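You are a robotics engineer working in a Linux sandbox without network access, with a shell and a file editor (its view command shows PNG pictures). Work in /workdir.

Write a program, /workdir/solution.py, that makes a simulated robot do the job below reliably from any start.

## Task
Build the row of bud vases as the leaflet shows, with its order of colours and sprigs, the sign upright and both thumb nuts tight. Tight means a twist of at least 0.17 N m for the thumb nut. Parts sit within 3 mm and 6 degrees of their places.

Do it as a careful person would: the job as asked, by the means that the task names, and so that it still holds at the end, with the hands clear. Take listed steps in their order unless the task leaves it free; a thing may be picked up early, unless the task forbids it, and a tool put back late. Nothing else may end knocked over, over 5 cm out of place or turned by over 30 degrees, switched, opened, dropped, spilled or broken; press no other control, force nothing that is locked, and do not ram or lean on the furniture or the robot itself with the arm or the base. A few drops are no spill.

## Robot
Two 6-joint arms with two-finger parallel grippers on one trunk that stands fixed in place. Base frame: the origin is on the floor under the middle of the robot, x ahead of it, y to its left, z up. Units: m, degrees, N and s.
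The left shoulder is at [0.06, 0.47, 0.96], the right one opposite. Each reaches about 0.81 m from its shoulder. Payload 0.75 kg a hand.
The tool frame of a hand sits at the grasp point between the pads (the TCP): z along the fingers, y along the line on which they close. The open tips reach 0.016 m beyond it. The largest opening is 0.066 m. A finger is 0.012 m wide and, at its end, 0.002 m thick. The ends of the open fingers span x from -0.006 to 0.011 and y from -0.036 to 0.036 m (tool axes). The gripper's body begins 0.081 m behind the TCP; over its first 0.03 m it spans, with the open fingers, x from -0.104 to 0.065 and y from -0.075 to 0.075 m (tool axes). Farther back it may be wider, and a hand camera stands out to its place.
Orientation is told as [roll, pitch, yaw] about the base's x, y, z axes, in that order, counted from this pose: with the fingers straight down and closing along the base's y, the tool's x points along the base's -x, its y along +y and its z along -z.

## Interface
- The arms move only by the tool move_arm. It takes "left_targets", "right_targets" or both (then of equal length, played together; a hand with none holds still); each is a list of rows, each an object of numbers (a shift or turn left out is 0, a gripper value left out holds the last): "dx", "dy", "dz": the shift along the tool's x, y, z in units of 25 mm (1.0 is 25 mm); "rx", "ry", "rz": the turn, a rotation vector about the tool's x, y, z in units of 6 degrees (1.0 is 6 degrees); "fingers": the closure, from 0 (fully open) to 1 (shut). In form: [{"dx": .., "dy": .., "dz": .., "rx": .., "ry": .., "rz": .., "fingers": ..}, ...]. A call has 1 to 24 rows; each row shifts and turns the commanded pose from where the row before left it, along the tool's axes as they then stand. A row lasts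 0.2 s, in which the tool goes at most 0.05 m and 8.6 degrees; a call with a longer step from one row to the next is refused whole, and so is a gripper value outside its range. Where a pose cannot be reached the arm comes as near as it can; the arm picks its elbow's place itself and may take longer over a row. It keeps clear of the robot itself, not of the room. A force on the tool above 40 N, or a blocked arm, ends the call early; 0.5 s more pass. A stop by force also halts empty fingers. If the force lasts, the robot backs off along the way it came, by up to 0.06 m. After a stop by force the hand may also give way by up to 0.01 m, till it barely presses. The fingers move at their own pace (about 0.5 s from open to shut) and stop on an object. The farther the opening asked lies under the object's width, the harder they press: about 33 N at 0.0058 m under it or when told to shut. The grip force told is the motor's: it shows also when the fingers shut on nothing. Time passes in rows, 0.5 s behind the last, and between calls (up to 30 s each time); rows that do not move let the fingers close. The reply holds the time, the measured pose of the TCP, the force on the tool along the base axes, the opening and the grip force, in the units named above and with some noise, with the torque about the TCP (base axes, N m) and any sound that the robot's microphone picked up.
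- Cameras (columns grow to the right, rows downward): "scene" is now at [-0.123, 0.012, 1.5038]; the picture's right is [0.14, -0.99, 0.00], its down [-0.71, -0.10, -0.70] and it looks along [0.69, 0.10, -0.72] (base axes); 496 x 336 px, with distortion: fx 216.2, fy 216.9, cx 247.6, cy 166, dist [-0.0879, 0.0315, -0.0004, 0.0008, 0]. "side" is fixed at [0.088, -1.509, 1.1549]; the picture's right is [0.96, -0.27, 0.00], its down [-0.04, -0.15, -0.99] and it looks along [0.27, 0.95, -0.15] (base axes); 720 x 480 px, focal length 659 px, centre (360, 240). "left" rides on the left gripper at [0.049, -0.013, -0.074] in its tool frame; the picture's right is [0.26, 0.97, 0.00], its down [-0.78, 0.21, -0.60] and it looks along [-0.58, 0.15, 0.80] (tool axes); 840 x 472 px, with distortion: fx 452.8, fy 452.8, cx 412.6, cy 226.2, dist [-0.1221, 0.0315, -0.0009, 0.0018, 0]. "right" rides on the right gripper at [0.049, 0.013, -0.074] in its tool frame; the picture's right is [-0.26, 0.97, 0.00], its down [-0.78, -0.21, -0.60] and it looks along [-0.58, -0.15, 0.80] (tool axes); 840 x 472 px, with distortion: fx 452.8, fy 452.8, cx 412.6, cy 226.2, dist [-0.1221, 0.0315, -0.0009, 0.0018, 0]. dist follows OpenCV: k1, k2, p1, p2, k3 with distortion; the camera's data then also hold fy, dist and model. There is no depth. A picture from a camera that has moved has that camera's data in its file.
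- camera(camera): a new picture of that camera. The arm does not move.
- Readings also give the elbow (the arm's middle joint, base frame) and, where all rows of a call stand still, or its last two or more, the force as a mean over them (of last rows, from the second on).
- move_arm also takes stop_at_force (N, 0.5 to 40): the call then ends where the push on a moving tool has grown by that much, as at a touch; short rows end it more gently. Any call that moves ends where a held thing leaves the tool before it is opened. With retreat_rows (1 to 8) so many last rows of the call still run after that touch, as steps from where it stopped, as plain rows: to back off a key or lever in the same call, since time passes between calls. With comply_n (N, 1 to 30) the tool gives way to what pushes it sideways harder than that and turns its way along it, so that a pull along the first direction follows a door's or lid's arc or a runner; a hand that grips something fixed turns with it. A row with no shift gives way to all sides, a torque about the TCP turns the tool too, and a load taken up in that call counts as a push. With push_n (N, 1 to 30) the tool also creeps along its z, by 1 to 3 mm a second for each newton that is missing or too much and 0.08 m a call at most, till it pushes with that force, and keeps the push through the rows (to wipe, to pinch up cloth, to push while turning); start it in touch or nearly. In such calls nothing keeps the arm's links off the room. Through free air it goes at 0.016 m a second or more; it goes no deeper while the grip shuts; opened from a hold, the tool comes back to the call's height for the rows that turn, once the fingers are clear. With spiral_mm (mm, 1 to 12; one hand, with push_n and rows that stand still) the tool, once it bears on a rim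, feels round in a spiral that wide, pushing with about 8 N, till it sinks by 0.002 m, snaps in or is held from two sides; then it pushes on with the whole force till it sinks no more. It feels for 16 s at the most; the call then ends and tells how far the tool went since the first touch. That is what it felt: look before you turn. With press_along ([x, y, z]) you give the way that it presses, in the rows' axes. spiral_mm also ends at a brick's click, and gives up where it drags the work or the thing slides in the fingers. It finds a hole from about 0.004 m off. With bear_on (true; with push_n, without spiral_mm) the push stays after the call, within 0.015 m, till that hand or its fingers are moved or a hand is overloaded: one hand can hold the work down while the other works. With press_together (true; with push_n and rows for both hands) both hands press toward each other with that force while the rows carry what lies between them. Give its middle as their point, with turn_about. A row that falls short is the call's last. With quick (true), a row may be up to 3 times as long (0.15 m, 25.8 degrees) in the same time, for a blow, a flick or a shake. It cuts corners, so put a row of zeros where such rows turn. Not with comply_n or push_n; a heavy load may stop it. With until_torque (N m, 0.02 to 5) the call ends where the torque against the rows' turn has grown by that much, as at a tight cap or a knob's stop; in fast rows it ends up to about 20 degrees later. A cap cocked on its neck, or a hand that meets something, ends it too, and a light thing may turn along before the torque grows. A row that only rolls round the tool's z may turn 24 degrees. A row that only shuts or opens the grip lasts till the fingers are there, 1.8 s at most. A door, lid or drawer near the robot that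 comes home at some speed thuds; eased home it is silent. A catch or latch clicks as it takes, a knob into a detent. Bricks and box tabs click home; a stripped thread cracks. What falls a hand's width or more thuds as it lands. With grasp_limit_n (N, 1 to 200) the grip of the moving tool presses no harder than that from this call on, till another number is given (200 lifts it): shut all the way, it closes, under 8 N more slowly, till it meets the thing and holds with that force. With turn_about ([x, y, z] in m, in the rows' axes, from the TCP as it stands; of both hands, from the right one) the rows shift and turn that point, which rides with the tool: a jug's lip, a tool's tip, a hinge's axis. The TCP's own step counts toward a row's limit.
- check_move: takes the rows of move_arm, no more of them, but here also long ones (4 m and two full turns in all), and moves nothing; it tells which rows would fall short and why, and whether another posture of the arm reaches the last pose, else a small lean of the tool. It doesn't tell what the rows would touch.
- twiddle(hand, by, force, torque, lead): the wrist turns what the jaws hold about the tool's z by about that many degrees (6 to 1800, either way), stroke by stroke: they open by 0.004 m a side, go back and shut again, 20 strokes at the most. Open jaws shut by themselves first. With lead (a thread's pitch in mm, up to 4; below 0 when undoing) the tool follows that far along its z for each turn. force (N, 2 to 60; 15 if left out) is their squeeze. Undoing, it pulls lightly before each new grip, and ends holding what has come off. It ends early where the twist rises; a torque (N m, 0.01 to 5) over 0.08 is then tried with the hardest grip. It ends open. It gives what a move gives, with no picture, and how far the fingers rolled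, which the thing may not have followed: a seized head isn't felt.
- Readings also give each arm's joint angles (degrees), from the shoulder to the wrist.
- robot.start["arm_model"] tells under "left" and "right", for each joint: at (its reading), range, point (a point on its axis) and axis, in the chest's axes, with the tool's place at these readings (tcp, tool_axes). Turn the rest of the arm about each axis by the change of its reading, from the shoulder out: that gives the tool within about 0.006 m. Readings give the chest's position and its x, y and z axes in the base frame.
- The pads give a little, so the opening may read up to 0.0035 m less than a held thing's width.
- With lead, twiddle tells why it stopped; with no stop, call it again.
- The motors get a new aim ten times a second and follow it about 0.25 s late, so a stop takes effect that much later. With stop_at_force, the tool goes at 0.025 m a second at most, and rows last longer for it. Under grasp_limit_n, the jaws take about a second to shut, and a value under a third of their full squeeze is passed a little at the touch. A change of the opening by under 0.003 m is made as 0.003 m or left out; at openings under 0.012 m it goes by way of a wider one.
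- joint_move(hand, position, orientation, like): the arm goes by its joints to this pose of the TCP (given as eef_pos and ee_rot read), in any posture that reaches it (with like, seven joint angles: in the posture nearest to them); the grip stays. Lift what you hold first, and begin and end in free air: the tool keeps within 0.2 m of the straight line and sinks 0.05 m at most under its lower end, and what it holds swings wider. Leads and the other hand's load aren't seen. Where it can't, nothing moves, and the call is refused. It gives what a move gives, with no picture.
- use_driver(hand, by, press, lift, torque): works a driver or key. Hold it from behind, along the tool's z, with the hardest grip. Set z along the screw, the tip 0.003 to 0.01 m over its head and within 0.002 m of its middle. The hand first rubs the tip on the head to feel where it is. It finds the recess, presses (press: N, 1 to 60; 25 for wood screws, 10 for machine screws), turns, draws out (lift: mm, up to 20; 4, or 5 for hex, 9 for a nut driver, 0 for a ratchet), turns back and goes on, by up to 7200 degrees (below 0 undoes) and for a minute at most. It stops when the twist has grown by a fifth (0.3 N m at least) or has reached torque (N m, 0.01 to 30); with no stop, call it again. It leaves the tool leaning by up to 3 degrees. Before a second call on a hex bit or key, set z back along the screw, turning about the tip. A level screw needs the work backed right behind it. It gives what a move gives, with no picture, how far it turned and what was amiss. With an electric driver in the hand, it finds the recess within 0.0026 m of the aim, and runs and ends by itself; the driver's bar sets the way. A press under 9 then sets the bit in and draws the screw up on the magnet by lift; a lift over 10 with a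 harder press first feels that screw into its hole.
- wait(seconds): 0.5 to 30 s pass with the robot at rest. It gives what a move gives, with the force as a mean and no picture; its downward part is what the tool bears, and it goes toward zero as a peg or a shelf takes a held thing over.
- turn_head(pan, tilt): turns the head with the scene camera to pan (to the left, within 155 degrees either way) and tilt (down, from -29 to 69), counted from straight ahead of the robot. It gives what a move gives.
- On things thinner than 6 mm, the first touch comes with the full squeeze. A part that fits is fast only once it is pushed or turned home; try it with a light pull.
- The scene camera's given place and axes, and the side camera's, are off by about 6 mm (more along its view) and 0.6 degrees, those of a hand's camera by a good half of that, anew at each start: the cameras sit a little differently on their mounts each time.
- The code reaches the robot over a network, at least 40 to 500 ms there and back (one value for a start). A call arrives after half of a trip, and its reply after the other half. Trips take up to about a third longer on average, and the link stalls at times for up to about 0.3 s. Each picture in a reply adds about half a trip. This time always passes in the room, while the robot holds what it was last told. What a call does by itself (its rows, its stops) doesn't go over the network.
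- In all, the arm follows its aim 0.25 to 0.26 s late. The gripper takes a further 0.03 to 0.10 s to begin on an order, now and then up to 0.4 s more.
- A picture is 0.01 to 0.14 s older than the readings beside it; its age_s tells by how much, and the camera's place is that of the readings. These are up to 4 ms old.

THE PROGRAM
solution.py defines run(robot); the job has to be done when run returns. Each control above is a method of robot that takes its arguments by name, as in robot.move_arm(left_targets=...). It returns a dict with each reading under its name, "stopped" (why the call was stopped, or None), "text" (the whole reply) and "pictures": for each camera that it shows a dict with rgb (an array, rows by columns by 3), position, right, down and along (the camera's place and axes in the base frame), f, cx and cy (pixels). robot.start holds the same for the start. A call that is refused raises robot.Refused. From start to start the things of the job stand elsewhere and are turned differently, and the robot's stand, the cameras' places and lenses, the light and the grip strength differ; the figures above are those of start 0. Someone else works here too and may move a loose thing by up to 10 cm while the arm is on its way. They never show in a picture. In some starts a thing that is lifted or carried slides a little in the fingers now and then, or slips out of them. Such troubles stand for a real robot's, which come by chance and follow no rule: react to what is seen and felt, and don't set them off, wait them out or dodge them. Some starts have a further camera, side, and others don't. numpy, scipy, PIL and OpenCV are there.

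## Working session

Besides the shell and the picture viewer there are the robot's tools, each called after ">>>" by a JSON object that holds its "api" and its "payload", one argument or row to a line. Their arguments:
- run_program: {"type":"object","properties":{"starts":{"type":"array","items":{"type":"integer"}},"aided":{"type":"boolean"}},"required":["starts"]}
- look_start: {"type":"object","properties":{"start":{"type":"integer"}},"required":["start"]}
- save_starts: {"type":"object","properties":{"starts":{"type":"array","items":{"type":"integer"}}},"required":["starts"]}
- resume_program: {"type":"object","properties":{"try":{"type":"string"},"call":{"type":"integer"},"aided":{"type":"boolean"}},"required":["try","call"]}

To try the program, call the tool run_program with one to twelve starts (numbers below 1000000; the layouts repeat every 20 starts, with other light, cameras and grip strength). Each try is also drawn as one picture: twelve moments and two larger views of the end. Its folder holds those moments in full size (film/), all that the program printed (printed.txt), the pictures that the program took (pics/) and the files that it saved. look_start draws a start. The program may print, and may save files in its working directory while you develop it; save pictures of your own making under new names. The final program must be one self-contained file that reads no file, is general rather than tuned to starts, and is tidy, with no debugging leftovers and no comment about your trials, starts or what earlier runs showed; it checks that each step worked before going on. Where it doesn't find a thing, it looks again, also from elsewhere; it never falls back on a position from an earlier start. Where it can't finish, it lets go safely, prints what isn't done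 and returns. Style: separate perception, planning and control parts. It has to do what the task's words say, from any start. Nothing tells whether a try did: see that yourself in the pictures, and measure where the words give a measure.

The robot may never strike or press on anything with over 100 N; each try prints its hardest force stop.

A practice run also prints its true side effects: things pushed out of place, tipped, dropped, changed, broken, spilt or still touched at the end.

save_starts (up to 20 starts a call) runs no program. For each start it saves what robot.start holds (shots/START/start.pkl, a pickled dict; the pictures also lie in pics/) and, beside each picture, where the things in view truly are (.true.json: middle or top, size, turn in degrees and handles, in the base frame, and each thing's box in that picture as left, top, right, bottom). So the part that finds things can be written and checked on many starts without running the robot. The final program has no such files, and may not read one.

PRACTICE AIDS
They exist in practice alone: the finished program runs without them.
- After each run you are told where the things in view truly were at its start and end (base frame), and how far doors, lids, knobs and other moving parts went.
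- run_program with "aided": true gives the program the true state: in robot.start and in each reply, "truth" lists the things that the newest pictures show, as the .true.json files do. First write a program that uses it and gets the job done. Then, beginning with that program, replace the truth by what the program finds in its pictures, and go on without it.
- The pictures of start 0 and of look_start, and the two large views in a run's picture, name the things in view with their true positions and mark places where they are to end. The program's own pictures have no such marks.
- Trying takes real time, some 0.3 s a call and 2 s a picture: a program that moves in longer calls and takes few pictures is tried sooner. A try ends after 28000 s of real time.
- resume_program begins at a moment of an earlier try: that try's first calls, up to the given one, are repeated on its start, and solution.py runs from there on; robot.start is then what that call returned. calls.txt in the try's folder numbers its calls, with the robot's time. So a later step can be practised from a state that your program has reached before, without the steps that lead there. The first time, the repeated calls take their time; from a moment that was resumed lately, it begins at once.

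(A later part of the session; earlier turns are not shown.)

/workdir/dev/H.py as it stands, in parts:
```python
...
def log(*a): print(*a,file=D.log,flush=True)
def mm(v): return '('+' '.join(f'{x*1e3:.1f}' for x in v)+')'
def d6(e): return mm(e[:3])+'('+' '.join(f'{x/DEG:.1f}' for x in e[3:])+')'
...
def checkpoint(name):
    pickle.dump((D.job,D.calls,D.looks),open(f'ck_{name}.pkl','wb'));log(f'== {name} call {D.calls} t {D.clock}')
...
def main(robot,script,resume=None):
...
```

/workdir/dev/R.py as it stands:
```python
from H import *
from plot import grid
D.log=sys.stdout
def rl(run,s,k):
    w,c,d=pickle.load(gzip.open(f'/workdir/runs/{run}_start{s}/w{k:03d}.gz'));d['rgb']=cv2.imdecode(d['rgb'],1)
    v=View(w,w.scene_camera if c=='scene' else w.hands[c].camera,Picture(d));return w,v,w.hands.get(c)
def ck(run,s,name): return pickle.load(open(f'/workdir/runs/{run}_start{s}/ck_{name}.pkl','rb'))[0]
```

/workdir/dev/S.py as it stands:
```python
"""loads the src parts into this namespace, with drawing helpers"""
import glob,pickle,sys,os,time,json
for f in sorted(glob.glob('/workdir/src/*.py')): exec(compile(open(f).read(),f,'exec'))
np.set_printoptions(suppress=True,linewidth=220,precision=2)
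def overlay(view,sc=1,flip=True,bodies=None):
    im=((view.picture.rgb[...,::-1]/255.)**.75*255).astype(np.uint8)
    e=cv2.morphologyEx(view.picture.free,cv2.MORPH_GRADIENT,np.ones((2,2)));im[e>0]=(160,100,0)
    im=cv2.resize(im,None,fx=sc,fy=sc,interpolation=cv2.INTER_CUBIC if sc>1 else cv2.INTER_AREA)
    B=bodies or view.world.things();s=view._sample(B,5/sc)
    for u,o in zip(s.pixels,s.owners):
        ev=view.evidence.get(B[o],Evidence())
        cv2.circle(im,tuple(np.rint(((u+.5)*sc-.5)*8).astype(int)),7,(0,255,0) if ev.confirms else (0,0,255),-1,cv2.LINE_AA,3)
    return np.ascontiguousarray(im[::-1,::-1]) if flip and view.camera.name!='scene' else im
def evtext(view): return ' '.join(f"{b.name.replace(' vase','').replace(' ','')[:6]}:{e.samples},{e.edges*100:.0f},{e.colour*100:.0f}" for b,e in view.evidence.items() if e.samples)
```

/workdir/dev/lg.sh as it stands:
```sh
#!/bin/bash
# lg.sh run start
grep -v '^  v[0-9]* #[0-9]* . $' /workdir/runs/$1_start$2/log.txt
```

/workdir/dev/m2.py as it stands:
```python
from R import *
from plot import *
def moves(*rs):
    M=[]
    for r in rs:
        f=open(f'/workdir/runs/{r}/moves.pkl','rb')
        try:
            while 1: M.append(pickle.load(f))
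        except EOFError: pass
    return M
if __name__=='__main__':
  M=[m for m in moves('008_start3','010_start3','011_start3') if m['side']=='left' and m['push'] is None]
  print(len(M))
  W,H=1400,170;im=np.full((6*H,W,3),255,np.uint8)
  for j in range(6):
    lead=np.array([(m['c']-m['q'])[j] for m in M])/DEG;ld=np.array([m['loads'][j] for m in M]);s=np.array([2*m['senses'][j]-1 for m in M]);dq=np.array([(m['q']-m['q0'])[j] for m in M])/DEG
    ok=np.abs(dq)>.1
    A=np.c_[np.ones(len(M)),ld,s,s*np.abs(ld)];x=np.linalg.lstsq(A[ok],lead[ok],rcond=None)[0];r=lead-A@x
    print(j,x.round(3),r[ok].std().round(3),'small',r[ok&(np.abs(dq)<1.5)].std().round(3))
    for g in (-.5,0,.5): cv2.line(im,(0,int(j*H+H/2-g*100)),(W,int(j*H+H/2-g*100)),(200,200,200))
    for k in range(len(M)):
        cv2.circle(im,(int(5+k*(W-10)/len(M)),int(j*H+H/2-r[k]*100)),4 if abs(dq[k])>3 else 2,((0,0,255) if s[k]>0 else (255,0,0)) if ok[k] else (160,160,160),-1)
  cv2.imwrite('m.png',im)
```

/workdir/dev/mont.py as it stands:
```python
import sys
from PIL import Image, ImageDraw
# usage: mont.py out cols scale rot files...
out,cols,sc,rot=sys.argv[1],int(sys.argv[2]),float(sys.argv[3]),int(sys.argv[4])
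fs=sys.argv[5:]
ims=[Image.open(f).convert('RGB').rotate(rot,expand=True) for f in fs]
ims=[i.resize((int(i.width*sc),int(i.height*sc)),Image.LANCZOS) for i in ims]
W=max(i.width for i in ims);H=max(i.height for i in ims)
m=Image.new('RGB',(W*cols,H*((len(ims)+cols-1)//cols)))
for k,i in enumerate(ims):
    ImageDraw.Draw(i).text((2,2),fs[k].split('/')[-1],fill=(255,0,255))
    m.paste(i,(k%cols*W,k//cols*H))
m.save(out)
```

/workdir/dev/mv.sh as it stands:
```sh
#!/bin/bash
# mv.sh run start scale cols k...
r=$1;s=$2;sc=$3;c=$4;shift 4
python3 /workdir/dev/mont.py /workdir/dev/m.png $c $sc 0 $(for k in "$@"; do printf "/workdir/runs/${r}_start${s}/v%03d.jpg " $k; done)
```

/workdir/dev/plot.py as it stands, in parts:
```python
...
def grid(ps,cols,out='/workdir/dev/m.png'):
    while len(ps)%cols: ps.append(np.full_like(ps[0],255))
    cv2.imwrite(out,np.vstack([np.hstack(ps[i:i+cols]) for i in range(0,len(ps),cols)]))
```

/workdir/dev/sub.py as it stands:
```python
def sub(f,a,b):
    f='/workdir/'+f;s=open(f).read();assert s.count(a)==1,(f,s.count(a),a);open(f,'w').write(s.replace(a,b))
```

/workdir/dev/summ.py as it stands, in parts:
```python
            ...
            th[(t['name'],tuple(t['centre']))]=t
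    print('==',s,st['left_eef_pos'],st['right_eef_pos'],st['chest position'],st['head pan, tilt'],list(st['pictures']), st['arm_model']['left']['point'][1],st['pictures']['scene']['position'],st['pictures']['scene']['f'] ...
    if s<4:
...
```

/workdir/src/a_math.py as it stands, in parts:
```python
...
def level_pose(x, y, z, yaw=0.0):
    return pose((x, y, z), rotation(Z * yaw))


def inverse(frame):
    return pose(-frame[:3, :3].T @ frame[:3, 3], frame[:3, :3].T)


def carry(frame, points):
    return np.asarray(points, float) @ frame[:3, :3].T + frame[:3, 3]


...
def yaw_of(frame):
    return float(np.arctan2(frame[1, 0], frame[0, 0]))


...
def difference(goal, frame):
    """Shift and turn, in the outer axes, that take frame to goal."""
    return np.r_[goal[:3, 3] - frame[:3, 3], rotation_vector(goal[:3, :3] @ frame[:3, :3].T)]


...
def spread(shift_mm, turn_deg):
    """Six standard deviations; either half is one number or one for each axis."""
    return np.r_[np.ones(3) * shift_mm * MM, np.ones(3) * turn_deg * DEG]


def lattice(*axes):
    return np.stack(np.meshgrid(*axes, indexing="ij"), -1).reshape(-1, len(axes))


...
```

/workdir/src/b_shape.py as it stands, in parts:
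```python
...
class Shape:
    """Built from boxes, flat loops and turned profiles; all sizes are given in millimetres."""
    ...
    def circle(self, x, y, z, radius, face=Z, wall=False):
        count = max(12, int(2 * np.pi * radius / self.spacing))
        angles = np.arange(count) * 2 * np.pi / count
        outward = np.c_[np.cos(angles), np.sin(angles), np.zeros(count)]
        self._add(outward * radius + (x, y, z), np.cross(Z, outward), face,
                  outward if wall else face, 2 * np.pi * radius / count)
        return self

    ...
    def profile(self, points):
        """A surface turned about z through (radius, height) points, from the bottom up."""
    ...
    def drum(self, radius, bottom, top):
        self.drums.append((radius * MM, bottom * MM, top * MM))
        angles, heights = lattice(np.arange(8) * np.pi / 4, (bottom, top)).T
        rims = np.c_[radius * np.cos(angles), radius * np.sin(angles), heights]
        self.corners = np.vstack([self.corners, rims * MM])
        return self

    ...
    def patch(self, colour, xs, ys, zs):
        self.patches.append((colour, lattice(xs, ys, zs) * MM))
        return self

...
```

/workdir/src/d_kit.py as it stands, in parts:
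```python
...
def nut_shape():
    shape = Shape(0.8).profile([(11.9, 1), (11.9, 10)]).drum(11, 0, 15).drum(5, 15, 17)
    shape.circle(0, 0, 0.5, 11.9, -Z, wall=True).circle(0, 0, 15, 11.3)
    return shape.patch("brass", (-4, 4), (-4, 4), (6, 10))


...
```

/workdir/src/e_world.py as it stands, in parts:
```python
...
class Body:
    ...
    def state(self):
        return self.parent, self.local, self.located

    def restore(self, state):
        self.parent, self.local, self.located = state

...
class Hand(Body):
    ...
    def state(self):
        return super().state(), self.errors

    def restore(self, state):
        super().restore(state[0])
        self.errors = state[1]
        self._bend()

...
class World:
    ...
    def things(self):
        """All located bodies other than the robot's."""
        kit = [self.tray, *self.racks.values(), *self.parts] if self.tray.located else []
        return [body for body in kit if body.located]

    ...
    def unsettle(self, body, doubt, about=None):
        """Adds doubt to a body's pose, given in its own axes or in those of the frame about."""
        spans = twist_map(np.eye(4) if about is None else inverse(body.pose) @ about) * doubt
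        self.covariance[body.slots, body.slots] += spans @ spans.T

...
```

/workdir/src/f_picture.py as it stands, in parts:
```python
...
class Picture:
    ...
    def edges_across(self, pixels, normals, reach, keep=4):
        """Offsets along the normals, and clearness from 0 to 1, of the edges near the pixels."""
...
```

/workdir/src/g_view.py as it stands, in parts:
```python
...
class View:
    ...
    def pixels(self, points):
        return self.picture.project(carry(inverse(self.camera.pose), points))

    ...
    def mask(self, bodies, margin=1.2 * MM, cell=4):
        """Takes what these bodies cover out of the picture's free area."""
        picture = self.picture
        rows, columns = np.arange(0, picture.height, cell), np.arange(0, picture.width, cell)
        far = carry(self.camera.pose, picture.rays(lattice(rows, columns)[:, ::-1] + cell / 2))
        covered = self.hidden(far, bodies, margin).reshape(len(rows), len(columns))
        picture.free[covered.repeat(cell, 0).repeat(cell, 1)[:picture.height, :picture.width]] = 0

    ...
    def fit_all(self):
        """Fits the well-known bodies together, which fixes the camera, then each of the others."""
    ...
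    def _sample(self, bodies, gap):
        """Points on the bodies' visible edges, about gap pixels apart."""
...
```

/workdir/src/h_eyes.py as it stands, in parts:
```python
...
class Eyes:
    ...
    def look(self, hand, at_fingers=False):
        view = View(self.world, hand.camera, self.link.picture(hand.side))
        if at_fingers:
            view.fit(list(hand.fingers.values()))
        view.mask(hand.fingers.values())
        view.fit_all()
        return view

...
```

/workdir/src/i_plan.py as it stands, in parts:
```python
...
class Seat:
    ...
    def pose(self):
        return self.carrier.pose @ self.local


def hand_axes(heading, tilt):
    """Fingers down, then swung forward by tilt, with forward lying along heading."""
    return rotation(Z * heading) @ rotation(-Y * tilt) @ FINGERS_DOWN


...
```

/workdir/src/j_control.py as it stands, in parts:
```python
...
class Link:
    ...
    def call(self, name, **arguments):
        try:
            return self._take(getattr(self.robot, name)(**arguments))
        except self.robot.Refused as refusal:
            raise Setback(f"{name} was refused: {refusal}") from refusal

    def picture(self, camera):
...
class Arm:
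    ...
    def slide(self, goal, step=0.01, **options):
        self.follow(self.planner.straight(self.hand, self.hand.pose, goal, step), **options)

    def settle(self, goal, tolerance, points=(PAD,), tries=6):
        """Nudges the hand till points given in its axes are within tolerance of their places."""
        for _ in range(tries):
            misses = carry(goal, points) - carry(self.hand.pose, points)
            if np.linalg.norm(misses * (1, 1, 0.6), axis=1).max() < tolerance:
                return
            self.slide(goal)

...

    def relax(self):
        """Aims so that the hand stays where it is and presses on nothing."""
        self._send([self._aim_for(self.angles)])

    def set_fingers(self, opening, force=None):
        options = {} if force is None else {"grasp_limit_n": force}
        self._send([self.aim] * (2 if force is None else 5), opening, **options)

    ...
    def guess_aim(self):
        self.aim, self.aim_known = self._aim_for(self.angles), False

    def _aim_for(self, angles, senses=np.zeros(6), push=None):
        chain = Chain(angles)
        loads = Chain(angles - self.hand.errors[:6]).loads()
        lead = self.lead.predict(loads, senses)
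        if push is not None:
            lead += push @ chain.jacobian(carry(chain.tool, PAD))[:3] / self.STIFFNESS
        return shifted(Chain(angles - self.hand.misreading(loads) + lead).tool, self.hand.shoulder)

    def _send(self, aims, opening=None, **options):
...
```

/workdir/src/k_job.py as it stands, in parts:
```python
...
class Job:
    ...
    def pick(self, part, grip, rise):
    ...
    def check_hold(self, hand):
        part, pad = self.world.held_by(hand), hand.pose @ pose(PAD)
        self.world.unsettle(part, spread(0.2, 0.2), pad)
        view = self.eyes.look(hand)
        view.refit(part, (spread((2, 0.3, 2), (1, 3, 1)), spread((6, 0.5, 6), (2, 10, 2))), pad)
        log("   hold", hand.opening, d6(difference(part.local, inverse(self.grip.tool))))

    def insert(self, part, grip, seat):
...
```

View /workdir/dev/m.png

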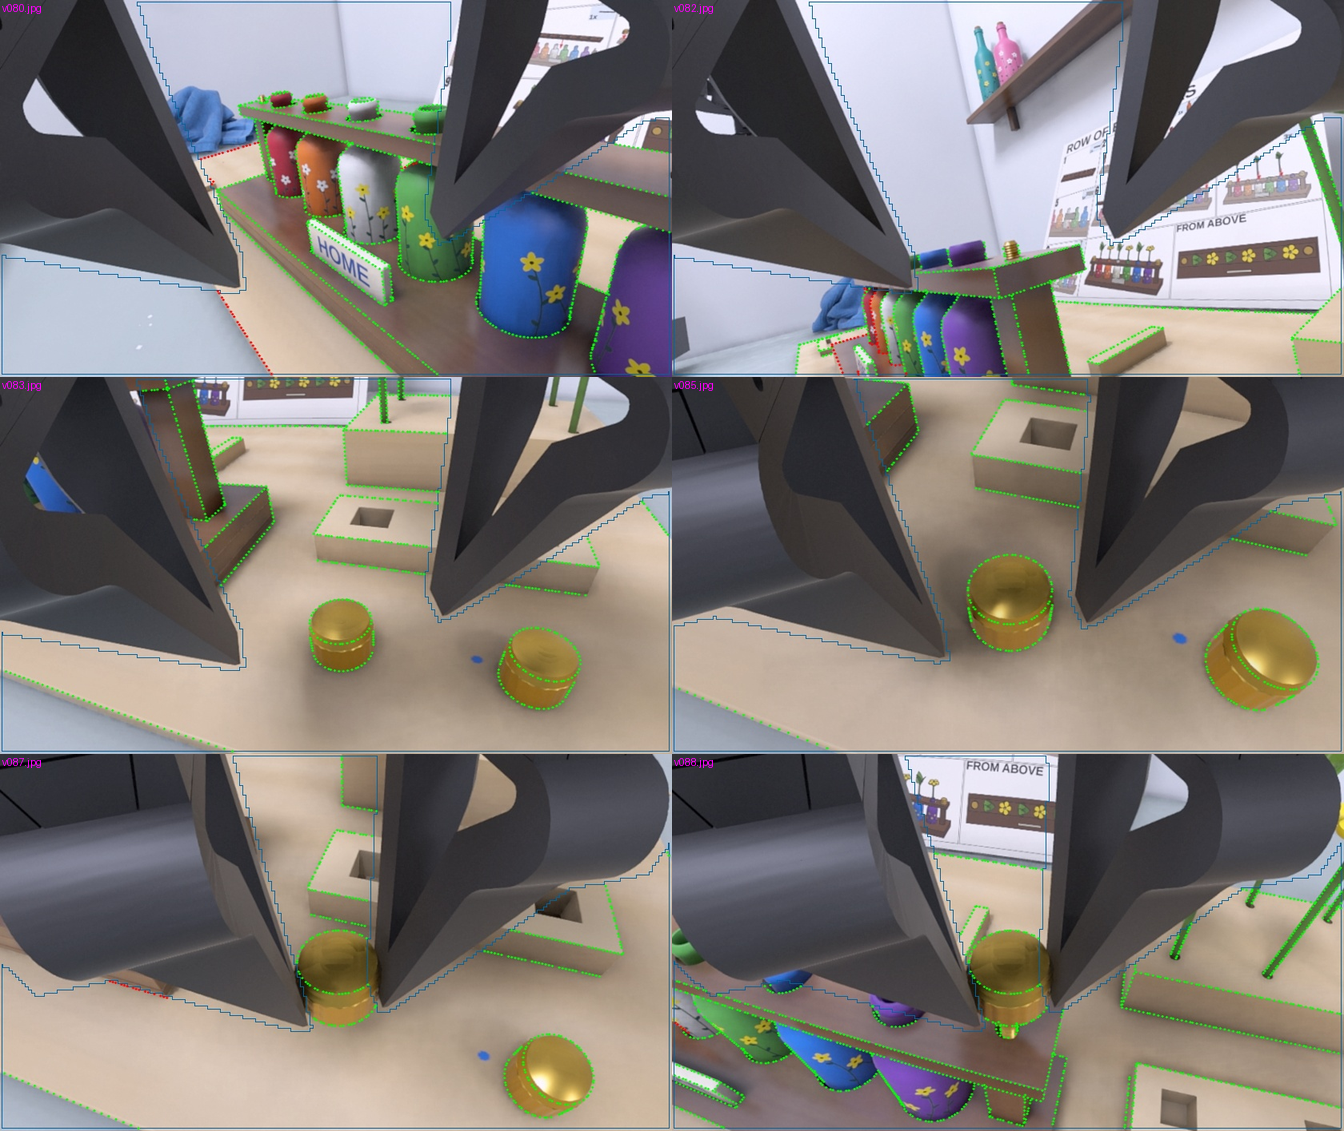

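```bash
cd /workdir; cat > dev/z.py <<'E'
from R import *
def zoom(run,s,k,pick,half=90,sc=3.5,fit=True,draw=True):
    w,v,h=rl(run,s,k);b=pick(w)
    if fit:
        v.mask(h.fingers.values());v.fit_all()
    u=v.pixels(carry(b.pose,b.shape.middle));u=np.clip(u,half,np.array([840,472])-half)
    im=overlay(v,sc,False) if draw else cv2.resize(((v.picture.rgb[...,::-1]/255.)**.75*255).astype(np.uint8),None,fx=sc,fy=sc,interpolation=cv2.INTER_CUBIC)
    x,y=((u-half)*sc).astype(int);n=int(2*half*sc)
    return np.ascontiguousarray(im[y:y+n,x:x+n][::-1,::-1])
E
cd dev; python3 -c "
from z import *
grid([zoom('014',3,k,lambda w:w.nuts[0],72,3,False,d) for d in (0,1) for k in (85,86,87)],3)"
```

```text
(no output)
```

View /workdir/dev/m.png

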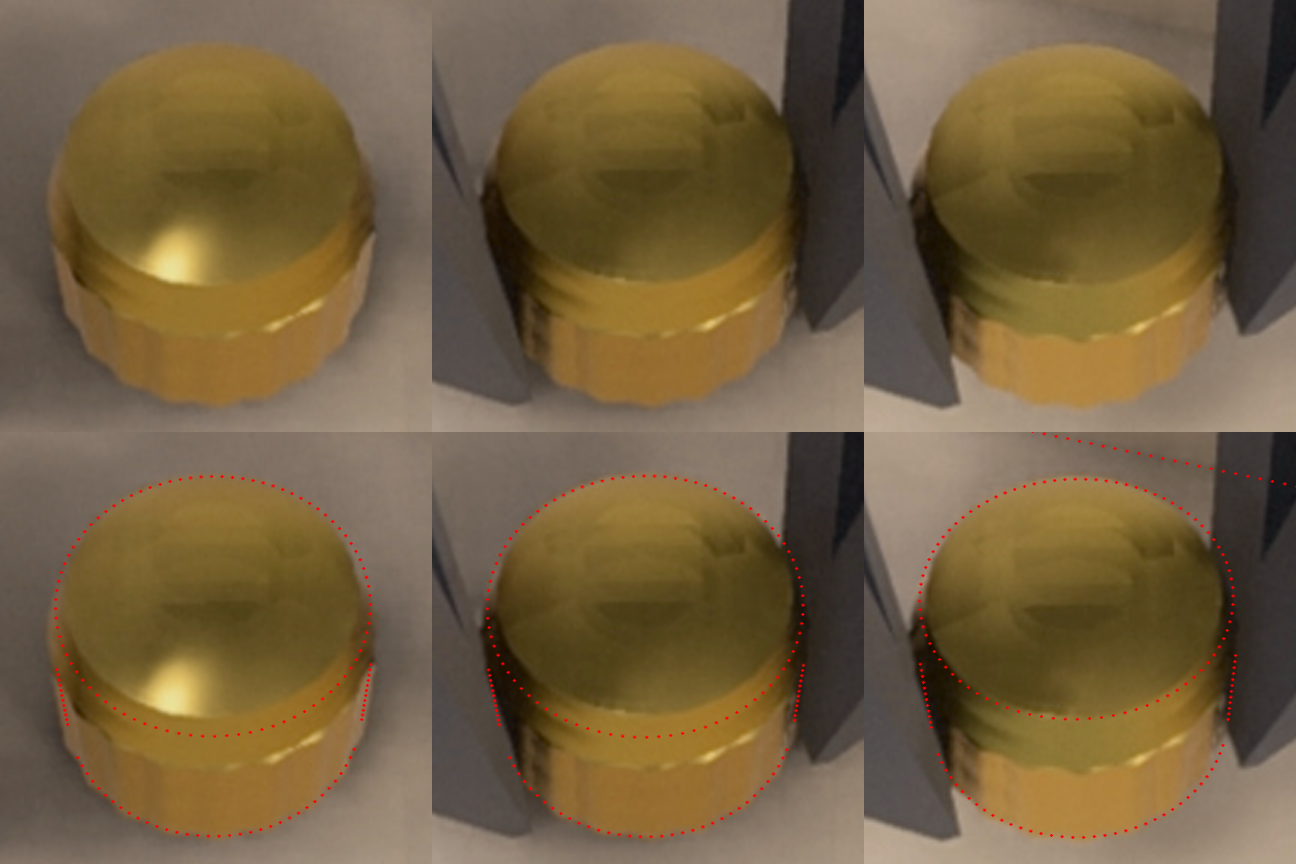

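```bash
cd /workdir/dev; cat > g3.py <<'E'
from z import *
def shp(rb,rt,zt,zs=12):
    s=Shape(.8).profile([(rb,1),(rb,zs)]).drum(rt,0,zt).drum(5,15,17)
    s.circle(0,0,0,rb-.15,-Z,wall=True).circle(0,0,zt,rt);return s.patch("brass", (-4, 4), (-4, 4), (6, 10))
V=[]
for k in (83,84,85):
    w,v,h=rl('014',3,k);v.mask(h.fingers.values());v.fit([b for b in w.things() if b.kind!='nut']);V.append((w,v,w.state()))
res=[]
for p in lattice((11.7,12,12.2),(10,10.2,10.4,10.6,10.8),(15,15.5,16,16.5,17)):
    e=[]
    for w,v,st in V:
        w.restore(st)
        for n in w.nuts: n.shape=shp(*p);w.unsettle(n,spread((1,1,.3),0))
        v.fit(w.nuts)
        s=v._sample(w.nuts,3);o,c=v.picture.edges_across(s.pixels,s.normals,4);e.append((c*np.exp(-.5*o**2)).max(1).mean())
    res.append((np.mean(e),*p))
res.sort(reverse=True);print(np.array(res[:5]).round(3))
ims=[]
for w,v,st in V:
    w.restore(st)
    for n in w.nuts: n.shape=shp(*res[0][1:]);w.unsettle(n,spread((1,1,.3),0))
    v.fit(w.nuts);print(w.nuts[0].local[:3,3]*1e3);u=v.pixels(w.nuts[0].at(0,0,8)[:3,3]);x,y=((u-70)*3).astype(int)
    ims.append(overlay(v,3,False)[y:y+420,x:x+420][::-1,::-1])
grid(ims,3)
E
python3 g3.py
```

```text
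[[ 0.6  12.2  10.6  15.5 ]
 [ 0.6  12.   10.4  16.  ]
 [ 0.58 12.2  10.4  15.5 ]
 [ 0.58 12.   10.6  16.  ]
 [ 0.58 12.   10.4  15.5 ]]
[-119.2  -269.81    0.08]
[-119.42 -270.22    0.09]
[-119.31 -270.08    0.14]
```

View /workdir/dev/m.png

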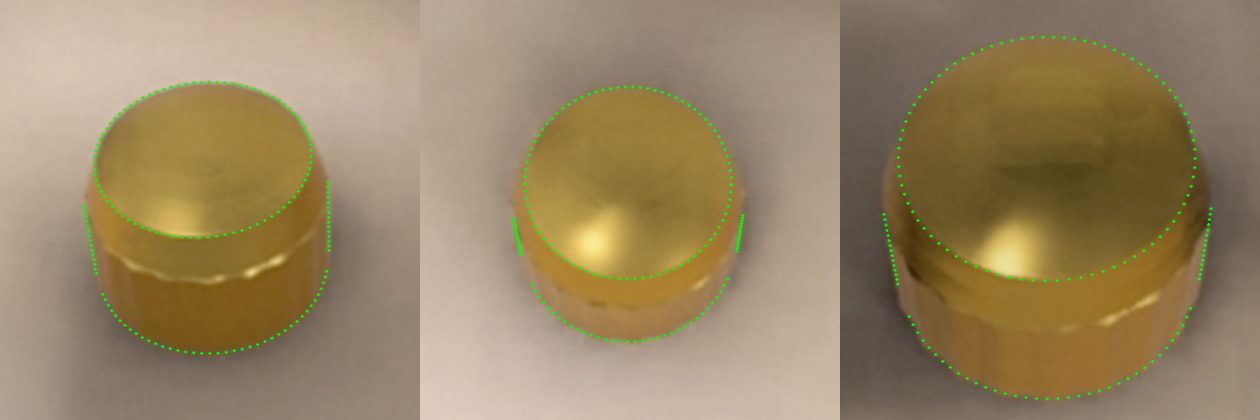

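```bash
cd /workdir; python3 - <<'E'
import sys;sys.path.insert(0,'dev')
from sub import sub
sub('src/d_kit.py','''    shape = Shape(0.8).profile([(11.9, 1), (11.9, 10)]).drum(11, 0, 15).drum(5, 15, 17)
    shape.circle(0, 0, 0.5, 11.9, -Z, wall=True).circle(0, 0, 15, 11.3)
''','''    shape = Shape(0.8).profile([(12.05, 0), (12.05, 11.5), (10.4, 16)])
    shape.circle(0, 0, 0, 11.9, -Z, wall=True).circle(0, 0, 16, 10.4)
''')
E
cat > solution.py <<'E'
import sys; sys.path.insert(0,'/workdir/dev')
from H import *
def script(j):
    w=j.world;L=w.hands['left'];a=j.arms[L];R=w.hands['right'];b=j.arms[R];g=j.grip
    n=w.nuts[0];p=w.posts[1]
    w.put(n,R,inverse(g.tool),spread(1,1));j.check_hold(R)
    above=lambda h:pose(p.at(0,0,h)[:3,3],(p.pose@g.turn)[:3,:3])@inverse(n.local)
    def st(t): log(t,d6(difference(n.pose,p.at(0,0,92.5)@g.turn)),j.link.readings['right_force'],j.link.readings['right_wrist_torque'],R.opening,R.readings[5]/DEG)
    b.slide(above(108));b.settle(above(102.5),.7*MM,[n.local[:3,3]]);st('hover');j.check_hold(R)
    b.slide(above(98),push=-Z);st('down');j.check_hold(R)
    b.slide(above(97),push=-Z*3);st('down');j.check_hold(R);checkpoint('on')
    for k in range(3):
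        r=j.link.call('twiddle',hand='right',by=1440,lead=1,force=15,torque=.25);log(r['text'].split('clock')[0],r['text'].split('head pan')[-1]);st('twiddled')
        if k==0: w.put(n,p,pose(Z*.096),spread((.5,.5,3),1))
        w.unsettle(n,spread((.3,.3,3),0))
        j.eyes.look(R);log(d6(difference(n.local,pose(Z*.0925))));checkpoint(f'tw{k}')
def run(robot): main(robot,script,('014','nut'))
E
```

```text
(no output)
```

>>> {"api": "resume_program", "payload": {
  "try": "014_start3",
  "call": 425
}}

```text
start 3: the program ran to its end; ended at 1092 s after 19 calls; force stops 0; side effects: vr knob0 is still touched; picture: runs/015_start3/film.png
truly, at the start (base frame, m): vase stand base middle [0.457, 0.022, 0.761], turned -90.0 degrees; square post middle [0.492, -0.243, 0.799], turned -90.0 degrees; square post middle [0.492, -0.323, 0.799], turned -90.0 degrees; red bud vase middle [0.582, 0.277, 0.796], turned -90.0 degrees; money plant sprig middle [0.656, -0.235, 0.835], turned -90.0 degrees; orange bud vase middle [0.497, 0.277, 0.796], turned -40.0 degrees; yellow silk flower middle [0.58, -0.231, 0.824], turned -90.0 degrees; white bud vase middle [0.582, 0.342, 0.796], turned 10.0 degrees; money plant sprig middle [0.656, -0.295, 0.835], turned -90.0 degrees; green bud vase middle [0.497, 0.407, 0.796], turned 60.0 degrees; yellow silk flower middle [0.58, -0.291, 0.824], turned -90.0 degrees; blue bud vase middle [0.582, 0.407, 0.796], turned 110.0 degrees; money plant sprig middle [0.656, -0.355, 0.835], turned -90.0 degrees; purple bud vase middle [0.497, 0.342, 0.796], turned 160.0 degrees; yellow silk flower middle [0.58, -0.351, 0.824], turned -90.0 degrees; neck rail middle [0.587, 0.022, 0.768], turned -90.0 degrees
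truly, at the end (base frame, m): vase stand base middle [0.457, 0.022, 0.761], turned -90.0 degrees; square post middle [0.469, 0.198, 0.805], turned 90.0 degrees; square post middle [0.47, -0.157, 0.805], turned -90.0 degrees; red bud vase middle [0.469, 0.156, 0.811], turned -131.0 degrees; money plant sprig middle [0.656, -0.235, 0.835], turned -90.0 degrees; orange bud vase middle [0.47, 0.102, 0.811], turned -58.0 degrees; yellow silk flower middle [0.58, -0.23, 0.824], turned -90.0 degrees; white bud vase middle [0.47, 0.048, 0.811], turned -36.0 degrees; money plant sprig middle [0.656, -0.295, 0.835], turned -90.0 degrees; green bud vase middle [0.47, -0.006, 0.811], turned 52.0 degrees; yellow silk flower middle [0.58, -0.29, 0.824], turned -90.0 degrees; blue bud vase middle [0.47, -0.06, 0.811], turned 83.0 degrees; money plant sprig middle [0.656, -0.355, 0.835], turned -90.0 degrees; purple bud vase middle [0.47, -0.114, 0.811], turned -172.0 degrees; yellow silk flower middle [0.58, -0.35, 0.824], turned -90.0 degrees; neck rail middle [0.47, 0.019, 0.843], turned -90.0 degrees
```

```bash
cd /workdir; cat runs/015_start3/log.txt | uniq | cut -c1-600
```

```text
  v89 #426 r 
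   hold 0.0219 (-0.9 -0.5 -0.9)(0.1 0.2 0.0)
hover (1.9 0.7 12.7)(0.1 -0.4 0.1) [2.0, 2.7, -0.3] [0.13, -0.03, -0.12] 0.0219 6.91149776289137
  v90 #434 r 
   hold 0.0219 (-0.8 -0.5 -1.1)(0.2 -0.0 0.0)
down (0.1 0.4 6.0)(0.1 -0.3 -0.1) [4.7, 4.2, 6.6] [-0.11, 0.07, -0.09] 0.0219 6.962432473325763
  v91 #436 r 
   hold 0.0219 (-0.8 -0.4 -1.2)(0.3 -0.0 -0.0)
down (0.3 0.3 6.1)(-0.0 -0.4 0.0) [-6.9, -3.9, 5.6] [0.02, -0.08, -0.07] 0.0219 6.839180860202688
  v92 #438 r 
   hold 0.0219 (-0.8 -0.4 -1.3)(0.4 -0.0 -0.0)
== on call 438 t 924.4
#439 twiddle None {'fingers rolled': 207.0, 'strokes': 5}
 , tilt: [0.0, 48.0]
fingers rolled: 207.0
strokes: 5
twiddled (6.4 -1.9 -0.5)(-1.9 1.7 -170.0) [4.6, 2.7, 0.8] [-0.13, 0.02, 0.02] 0.066 175.37902566652238
  v93 #440 r rail:222,27,41 post:19,73,9
(-0.1 -0.4 6.3)(0.1 0.1 -0.0)
== tw0 call 440 t 994.0
#441 twiddle None {'fingers rolled': 3.0, 'strokes': 3}
 , tilt: [0.0, 48.0]
fingers rolled: 3.0
strokes: 3
twiddled (-0.1 -0.4 6.3)(0.1 0.1 -0.0) [-4.6, -3.4, -0.2] [-0.02, -0.16, 0.09] 0.066 175.08438896532846
  v94 #442 r tray:103,86,24 post:23,68,8
(0.1 -0.4 5.3)(0.0 0.2 0.0)
== tw1 call 442 t 1066.0
#443 twiddle the grip shut on nothing {'fingers rolled': 0.0, 'strokes': 0}
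 , tilt: [0.0, 48.0]
fingers rolled: 0.0
strokes: 0
stopped: the grip shut on nothing
twiddled (0.1 -0.4 5.3)(0.0 0.2 0.0) [-1.8, -0.7, 0.5] [0.11, -0.05, -0.05] 0.0006 175.3012204461973
  v95 #444 r tray:73,88,0 base:165,76,25 rail:232,69,15 post:23,26,40
(0.1 -0.4 5.3)(0.0 0.2 0.0)
== tw2 call 444 t 1090.9
end call 444 t 1090.9
```

```bash
cd /workdir; grep -E '^(437|439|441|443) ' runs/015_start3/text.txt | sed 's/left_eef.*right_eef_pos/right_eef_pos/; s/chest position.*tilt//' | cut -c1-700; dev/mv.sh 015 3 .8 2 92 93 94 95; cd dev; python3 -c "
from m2 import *
for m in moves('015_start3')[:9]: print('want',(m['path'][-1]-m['q0'])/DEG,'miss',(m['path'][-1]-m['q'])/DEG,'lead',(m['c']-m['q'])/DEG)
"
```

```text
437 move_arm clock: 924.4 | right_eef_pos: [0.4699, -0.1534, 0.8705] | right_ee_rot: [-1.3, -0.5, 31.8] | right_force: [-6.9, -3.9, 5.6] | right_wrist_torque: [0.02, -0.08, -0.07] | right_grip_width: 0.0219 | right_grasp_force: 19.6 | right_joint angles: [38.2, 37.7, 0.0, 69.8, -1.4, 72.1, 6.8] | right_elbow: [0.241, -0.327, 1.161] | right joints allow a turn about the tool's z of: [160.0, -180.0] | : [0.0, 48.0]
439 twiddle clock: 994.0 | right_eef_pos: [0.478, -0.1557, 0.8636] | right_ee_rot: [0.2, 0.0, -138.3] | right_force: [4.6, 2.7, 0.8] | right_mean force: [4.08, 3.88, 1.15] | right_wrist_torque: [-0.13, 0.02, 0.02] | right_grip_width: 0.066 | right_grasp_force: 0.1 | right_joint angles: [37.0, 39.6, 0.0, 67.9, -0.2, 72.5, 175.3] | right_elbow: [0.2489, -0.3271, 1.153] | : [0.0, 48.0] | fingers rolled: 207.0 | strokes: 5
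441 twiddle clock: 1066.0 | right_eef_pos: [0.4819, -0.1511, 0.8656] | right_ee_rot: [-0.4, 0.5, -138.3] | right_force: [-4.6, -3.4, -0.2] | right_mean force: [-2.68, -1.76, -0.58] | right_wrist_torque: [-0.02, -0.16, 0.09] | right_grip_width: 0.066 | right_grasp_force: 0.1 | right_joint angles: [36.9, 40.3, 0.0, 66.2, 0.4, 73.0, 175.1] | right_elbow: [0.2511, -0.326, 1.1499] | : [0.0, 48.0] | fingers rolled: 3.0 | strokes: 3
443 twiddle clock: 1090.9 | right_eef_pos: [0.4845, -0.1477, 0.867] | right_ee_rot: [-0.9, 1.6, -138.8] | right_force: [-1.8, -0.7, 0.5] | right_mean force: [-0.58, 0.14, 0.91] | right_wrist_torque: [0.11, -0.05, -0.05] | right_grip_width: 0.0006 | right_grasp_force: 0.3 | right_joint angles: [36.8, 40.3, 0.0, 65.9, 1.1, 72.3, 175.2] | right_elbow: [0.252, -0.3258, 1.1499] | : [0.0, 48.0] | fingers rolled: 0.0 | strokes: 0 | stopped: the grip shut on nothing
want [-0.53  4.58 -6.41  1.65  7.03 -1.12] miss [-0.05  0.1  -0.37  0.02  0.38 -0.08] lead [-0.29 -0.47 -1.31  0.14  0.36 -0.27]
want [-0.05  0.44  0.11  0.02 -0.45 -0.08] miss [ 0.07 -0.2   0.1  -0.02 -0.09  0.14] lead [-0.17 -0.72 -0.23 -0.05 -0.23 -0.06]
want [ 0.07 -0.2   0.1  -0.02 -0.09  0.14] miss [-0.01  0.17  0.07 -0.05  0.17 -0.04] lead [ 0.34 -2.06 -0.2  -0.1  -0.02  0.41]
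want [-0.01  0.17  0.07 -0.05  0.17 -0.04] miss [-0.07  0.14  0.05  0.02 -0.08  0.09] lead [-0.03 -0.38 -0.27 -0.09  0.08 -0.11]
want [-0.07  0.14  0.05  0.02 -0.08  0.09] miss [-0.07 -0.09 -0.07  0.08 -0.15 -0.33] lead [-0.29 -0.6  -0.34  0.05 -0.28  0.19]
want [-0.07 -0.09 -0.07  0.08 -0.15 -0.33] miss [-0.03 -0.04  0.48 -0.06 -0.12 -0.15] lead [-0.28 -2.18 -0.5   0.04 -0.34 -0.35]
want [-0.03 -0.04  0.48 -0.06 -0.12 -0.15] miss [ 0.    0.08  0.39  0.16 -0.08  0.02] lead [ 0.04 -1.29  0.23 -0.   -0.33 -0.18]
want [-0.07  0.7   0.17  0.32 -0.03 -0.16] miss [-0.07  0.21 -0.28  0.11  0.38 -0.18] lead [-0.33 -0.26 -0.28  0.24  0.22 -0.4 ]
want [-0.13  0.39 -0.4   0.22  0.57 -0.26] miss [-0.11  0.24 -0.11  0.24  0.15 -0.16] lead [-0.35  0.02 -0.7   0.32  0.15 -0.35]
```

View /workdir/dev/m.png

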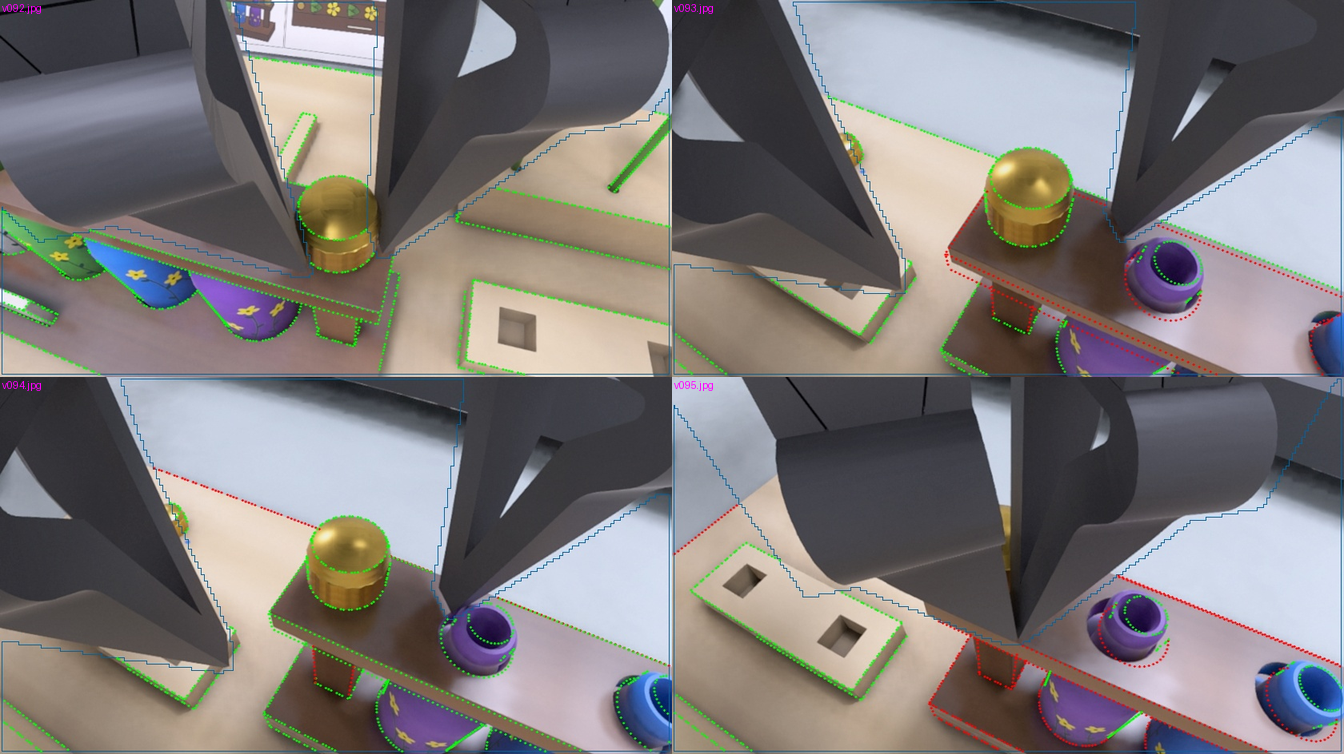

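```bash
cd /workdir
python3 - <<'E'
import sys;sys.path.insert(0,'dev')
from sub import sub
sub('src/j_control.py','''    def relax(self):''','''    def roll(self, angle, pace, **options):
        """Turns the wrist alone, by at most pace a row; tells whether the turn was cut short."""
        count = int(abs(angle) / pace) + 1
        step = round(angle / count / DEG, 1) * DEG
        rows = [{"rz": step / self.ROW_UNITS[5]}] * count
        self.aim = self.aim @ level_pose(0, 0, 0, step * count)
        stopped = self.link.call("move_arm", **{f"{self.side}_targets": rows}, **options)["stopped"]
        if stopped:
            self.guess_aim()
        return bool(stopped)

    def relax(self):''')
E
cat > solution.py <<'E'
import sys; sys.path.insert(0,'/workdir/dev')
from H import *
def script(j):
    w=j.world;L=w.hands['left'];a=j.arms[L];R=w.hands['right'];b=j.arms[R];g=j.grip
    n=w.nuts[0];p=w.posts[1]
    def st(t): log(t,mm(R.at(0,0,19)[:3,3]-p.at(0,0,92.5)[:3,3]),j.link.readings['right_force'],j.link.readings['right_wrist_torque'],R.opening,round(R.readings[5]/DEG,1))
    def look():
        w.unsettle(n,spread((.1,.1,1),0));w.unsettle(p,spread((.3,.3,0),.3));w.unsettle(w.rail,spread((1,1,0),(0,0,.3)));w.unsettle(w.base,spread((.5,.5,0),(0,0,.1)))
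        j.eyes.look(R);log('nut',d6(difference(n.local,pose(Z*.0925))))
    st('start');b.roll(165*DEG-R.readings[5],12*DEG);st('rolled')
    w.put(n,p,pose(Z*.098),spread((.3,.3,1),.5))
    for k in range(10):
        b.relax();b.set_fingers(.032);b.roll(-165*DEG-R.readings[5],23.5*DEG);look()
        b.settle(pose(n.at(0,0,19)[:3,3],hand_axes(yaw_of(R.pose)+np.pi,0)),.8*MM);st('set')
        b.set_fingers(0,12);st('shut')
        s=b.roll(165*DEG-R.readings[5],20*DEG,until_torque=.12);st('rolled')
        if s: break
    checkpoint('snug');look()
    j.link.call('move_arm',right_targets=[{'rz':0}]*3);st('still')
    for k in range(4): b.roll(2*DEG,3*DEG);st('soft')
    j.link.call('move_arm',right_targets=[{'fingers':1}]*3,grasp_limit_n=200);st('hard')
    for k in range(14): b.roll((1 if k<8 else 4)*DEG,3*DEG);st('hard')
    look()
def run(robot): main(robot,script,('015','on'))
E
```

```text
(no output)
```

>>> {"api": "resume_program", "payload": {
  "try": "015_start3",
  "call": 438
}}

```text
start 3: the program ran to its end; ended at 1098 s after 81 calls; force stops 0; side effects: vr knob0 is still touched; picture: runs/016_start3/film.png
truly, at the start (base frame, m): vase stand base middle [0.457, 0.022, 0.761], turned -90.0 degrees; square post middle [0.492, -0.243, 0.799], turned -90.0 degrees; square post middle [0.492, -0.323, 0.799], turned -90.0 degrees; red bud vase middle [0.582, 0.277, 0.796], turned -90.0 degrees; money plant sprig middle [0.656, -0.235, 0.835], turned -90.0 degrees; orange bud vase middle [0.497, 0.277, 0.796], turned -40.0 degrees; yellow silk flower middle [0.58, -0.231, 0.824], turned -90.0 degrees; white bud vase middle [0.582, 0.342, 0.796], turned 10.0 degrees; money plant sprig middle [0.656, -0.295, 0.835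], turned -90.0 degrees; green bud vase middle [0.497, 0.407, 0.796], turned 60.0 degrees; yellow silk flower middle [0.58, -0.291, 0.824], turned -90.0 degrees; blue bud vase middle [0.582, 0.407, 0.796], turned 110.0 degrees; money plant sprig middle [0.656, -0.355, 0.835], turned -90.0 degrees; purple bud vase middle [0.497, 0.342, 0.796], turned 160.0 degrees; yellow silk flower middle [0.58, -0.351, 0.824], turned -90.0 degrees; neck rail middle [0.587, 0.022, 0.768], turned -90.0 degrees
truly, at the end (base frame, m): vase stand base middle [0.458, 0.022, 0.761], turned -90.0 degrees; square post middle [0.467, 0.199, 0.805], turned 90.0 degrees; square post middle [0.473, -0.156, 0.805], turned -90.0 degrees; red bud vase middle [0.468, 0.157, 0.811], turned -131.0 degrees; money plant sprig middle [0.656, -0.235, 0.835], turned -90.0 degrees; orange bud vase middle [0.47, 0.104, 0.811], turned -57.0 degrees; yellow silk flower middle [0.58, -0.23, 0.824], turned -90.0 degrees; white bud vase middle [0.471, 0.048, 0.811], turned -37.0 degrees; money plant sprig middle [0.657, -0.295, 0.835], turned -90.0 degrees; green bud vase middle [0.471, -0.005, 0.811], turned 51.0 degrees; yellow silk flower middle [0.58, -0.29, 0.824], turned -90.0 degrees; blue bud vase middle [0.471, -0.059, 0.811], turned 81.0 degrees; money plant sprig middle [0.656, -0.355, 0.835], turned -90.0 degrees; purple bud vase middle [0.473, -0.113, 0.811], turned -169.0 degrees; yellow silk flower middle [0.58, -0.35, 0.824], turned -90.0 degrees; neck rail middle [0.471, 0.022, 0.845], turned -88.0 degrees
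```

```bash
cd /workdir; dev/lg.sh 016 3 | uniq | cut -c1-200
```

```text
start (-0.6 0.6 5.0) [-6.9, -3.9, 5.6] [0.02, -0.08, -0.07] 0.0219 6.8
rolled (1.2 0.9 4.2) [0.0, -0.9, 4.9] [-0.05, 0.07, 0.13] 0.0219 164.3
  v93 #443 r tray:62,83,20 base:100,70,12
nut (-0.1 -0.2 6.4)(0.0 0.0 -0.0)
set (-0.5 -0.6 6.2) [2.9, 1.6, -4.4] [0.0, 0.07, 0.07] 0.0318 -164.9
shut (0.6 0.2 8.5) [3.5, 2.8, -0.5] [0.09, -0.07, 0.07] 0.0234 -164.6
rolled (-0.1 1.1 11.4) [-4.7, -3.6, -4.8] [0.01, -0.03, 0.11] 0.0234 164.5
  v94 #450 r base:70,57,16
nut (-0.1 -0.2 5.5)(0.1 0.0 0.0)
set (0.0 -0.6 4.8) [5.7, 4.3, -2.7] [0.02, 0.12, -0.14] 0.0324 -165.4
shut (0.2 -0.6 5.0) [0.4, 0.6, -0.7] [0.17, -0.1, -0.04] 0.0231 -165.5
rolled (1.0 0.3 6.3) [4.1, 2.2, -1.4] [0.09, 0.0, 0.14] 0.0231 163.3
  v95 #458 r base:93,61,12
nut (-0.1 -0.3 4.7)(0.1 0.1 0.0)
set (-0.3 -0.4 5.4) [1.6, 0.7, 4.7] [0.04, 0.02, 0.09] 0.0321 -165.3
shut (-0.6 -0.4 5.0) [1.0, 0.1, 4.3] [-0.03, 0.06, 0.03] 0.0228 -165.3
rolled (-1.1 1.3 4.1) [3.0, 2.4, 5.9] [0.01, 0.08, 0.13] 0.0228 163.9
  v96 #465 r base:83,61,12
nut (-0.1 -0.3 3.7)(0.0 0.1 0.0)
set (0.1 -0.8 3.3) [-8.1, -7.3, 0.7] [0.09, -0.07, 0.07] 0.0318 -164.3
shut (-0.1 -0.6 3.3) [-9.2, -7.4, 0.2] [0.17, -0.04, 0.03] 0.0231 -164.3
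rolled (1.4 0.7 2.2) [6.1, 3.6, 3.0] [-0.1, 0.15, 0.09] 0.0231 165.0
  v97 #474 r tray:68,84,19 base:102,64,12
nut (-0.2 -0.3 3.0)(0.0 0.1 0.0)
set (-0.1 -0.8 2.4) [0.3, -0.5, -5.0] [0.01, 0.06, 0.08] 0.0321 -165.0
shut (0.6 0.3 3.4) [-1.8, -1.6, 0.0] [-0.03, -0.15, 0.05] 0.0237 -164.9
rolled (0.7 1.7 6.1) [4.9, 2.6, -3.9] [-0.03, -0.04, 0.12] 0.0237 164.3
  v98 #483 r base:82,67,12
nut (-0.2 -0.3 2.1)(-0.0 0.1 0.0)
set (0.3 0.2 2.1) [9.9, 9.0, -2.6] [0.02, -0.09, -0.04] 0.0315 -165.2
shut (-0.4 -1.2 2.4) [7.6, 7.5, -0.5] [-0.03, 0.11, -0.05] 0.0231 -165.6
rolled (-2.6 0.1 3.9) [-0.5, -0.1, -1.5] [0.03, -0.04, 0.16] 0.0231 163.9
  v99 #491 r base:64,62,21
nut (-0.2 -0.3 1.4)(-0.1 0.1 0.0)
set (-0.3 0.3 0.9) [1.0, 2.0, 2.4] [-0.07, 0.04, -0.08] 0.0321 -164.3
shut (-3.0 -0.9 -1.4) [-8.8, -6.8, 1.9] [0.17, 0.0, 0.11] 0.0222 -164.5
#497 move_arm stopped in row 12 (right hand): the held thing left the tool; the commanded pose is now the measured one {'stopped in row 12 (right hand)': 'the held thing left the tool; the commanded p
rolled (-9.7 4.6 -0.1) [-5.6, -4.3, -0.6] [0.0, -0.07, -0.06] 0.0 58.9
== snug call 497 t 1070.3
nut (-0.4 -0.4 1.6)(-0.0 0.1 0.0)
still (-11.3 4.2 -0.3) [-2.4, -1.2, 0.8] [-0.02, 0.1, -0.01] 0.0 58.9
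soft (-11.5 4.4 -0.2) [-4.2, -3.6, -0.3] [-0.05, -0.06, 0.1] 0.0 60.4
soft (-11.5 4.7 -0.0) [-4.4, -3.0, -0.9] [-0.07, 0.0, 0.15] 0.0 62.2
soft (-11.7 4.7 -0.1) [-8.7, -6.7, -0.5] [-0.02, -0.09, 0.1] 0.0 64.2
soft (-11.8 4.9 0.1) [-8.7, -6.9, -1.9] [-0.03, -0.07, 0.13] 0.0 66.5
hard (-11.9 4.9 0.2) [-8.4, -5.7, -1.2] [0.04, -0.04, 0.09] 0.0 66.5
hard (-11.8 5.0 0.2) [-4.6, -2.8, -0.3] [-0.07, -0.01, 0.16] 0.0 67.4
hard (-11.8 5.1 0.2) [-4.5, -2.9, -1.2] [-0.02, -0.01, 0.12] 0.0 68.4
hard (-11.5 5.1 0.2) [-5.1, -3.1, 0.1] [-0.06, -0.01, 0.13] 0.0 69.3
hard (-11.6 5.1 0.3) [-6.3, -2.9, -0.6] [0.04, -0.05, 0.09] 0.0 70.3
hard (-11.1 5.6 -0.2) [-0.8, 0.7, -0.6] [-0.02, -0.06, 0.13] 0.0 71.4
hard (-11.4 5.6 -0.1) [-0.4, 0.7, -0.9] [-0.05, -0.02, 0.15] 0.0 72.4
hard (-11.3 5.7 -0.2) [0.4, 1.8, 0.2] [-0.1, 0.08, 0.12] 0.0 73.4
hard (-11.4 5.9 0.0) [-1.3, 0.4, 0.8] [-0.02, -0.06, 0.16] 0.0 74.5
hard (-11.0 6.3 0.1) [3.0, 3.8, 0.8] [-0.12, 0.05, 0.11] 0.0 78.4
hard (-11.0 7.0 -0.5) [4.4, 4.3, 1.4] [-0.08, 0.04, 0.13] 0.0 82.6
hard (-12.4 7.7 -0.2) [-0.7, -1.1, 0.2] [-0.1, 0.1, 0.1] 0.0 86.6
hard (-12.5 8.1 -0.1) [-2.3, 0.1, -0.1] [-0.07, 0.0, 0.16] 0.0 90.6
hard (-11.9 8.8 -0.6) [-1.7, 0.6, -1.1] [-0.01, -0.15, 0.14] 0.0 94.4
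hard (-12.1 8.7 -0.5) [-1.1, 0.5, 0.3] [0.12, -0.01, 0.1] 0.0 98.5
nut (-0.4 -0.4 1.6)(-0.0 0.1 0.0)
end call 519 t 1097.0
```

```bash
cd /workdir; python3 - <<'E'
import sys;sys.path.insert(0,'dev')
from sub import sub
sub('src/j_control.py','self._send([self.aim] * (2','self._send([self._aim_for(self.angles)] * (2')
sub('solution.py',"b.relax();b.set","b.set")
sub('solution.py',"yaw_of(R.pose)+np.pi,0)),","yaw_of(R.pose)+np.pi,0))@pose(-X*.5*MM),")
E
```

```text
(no output)
```

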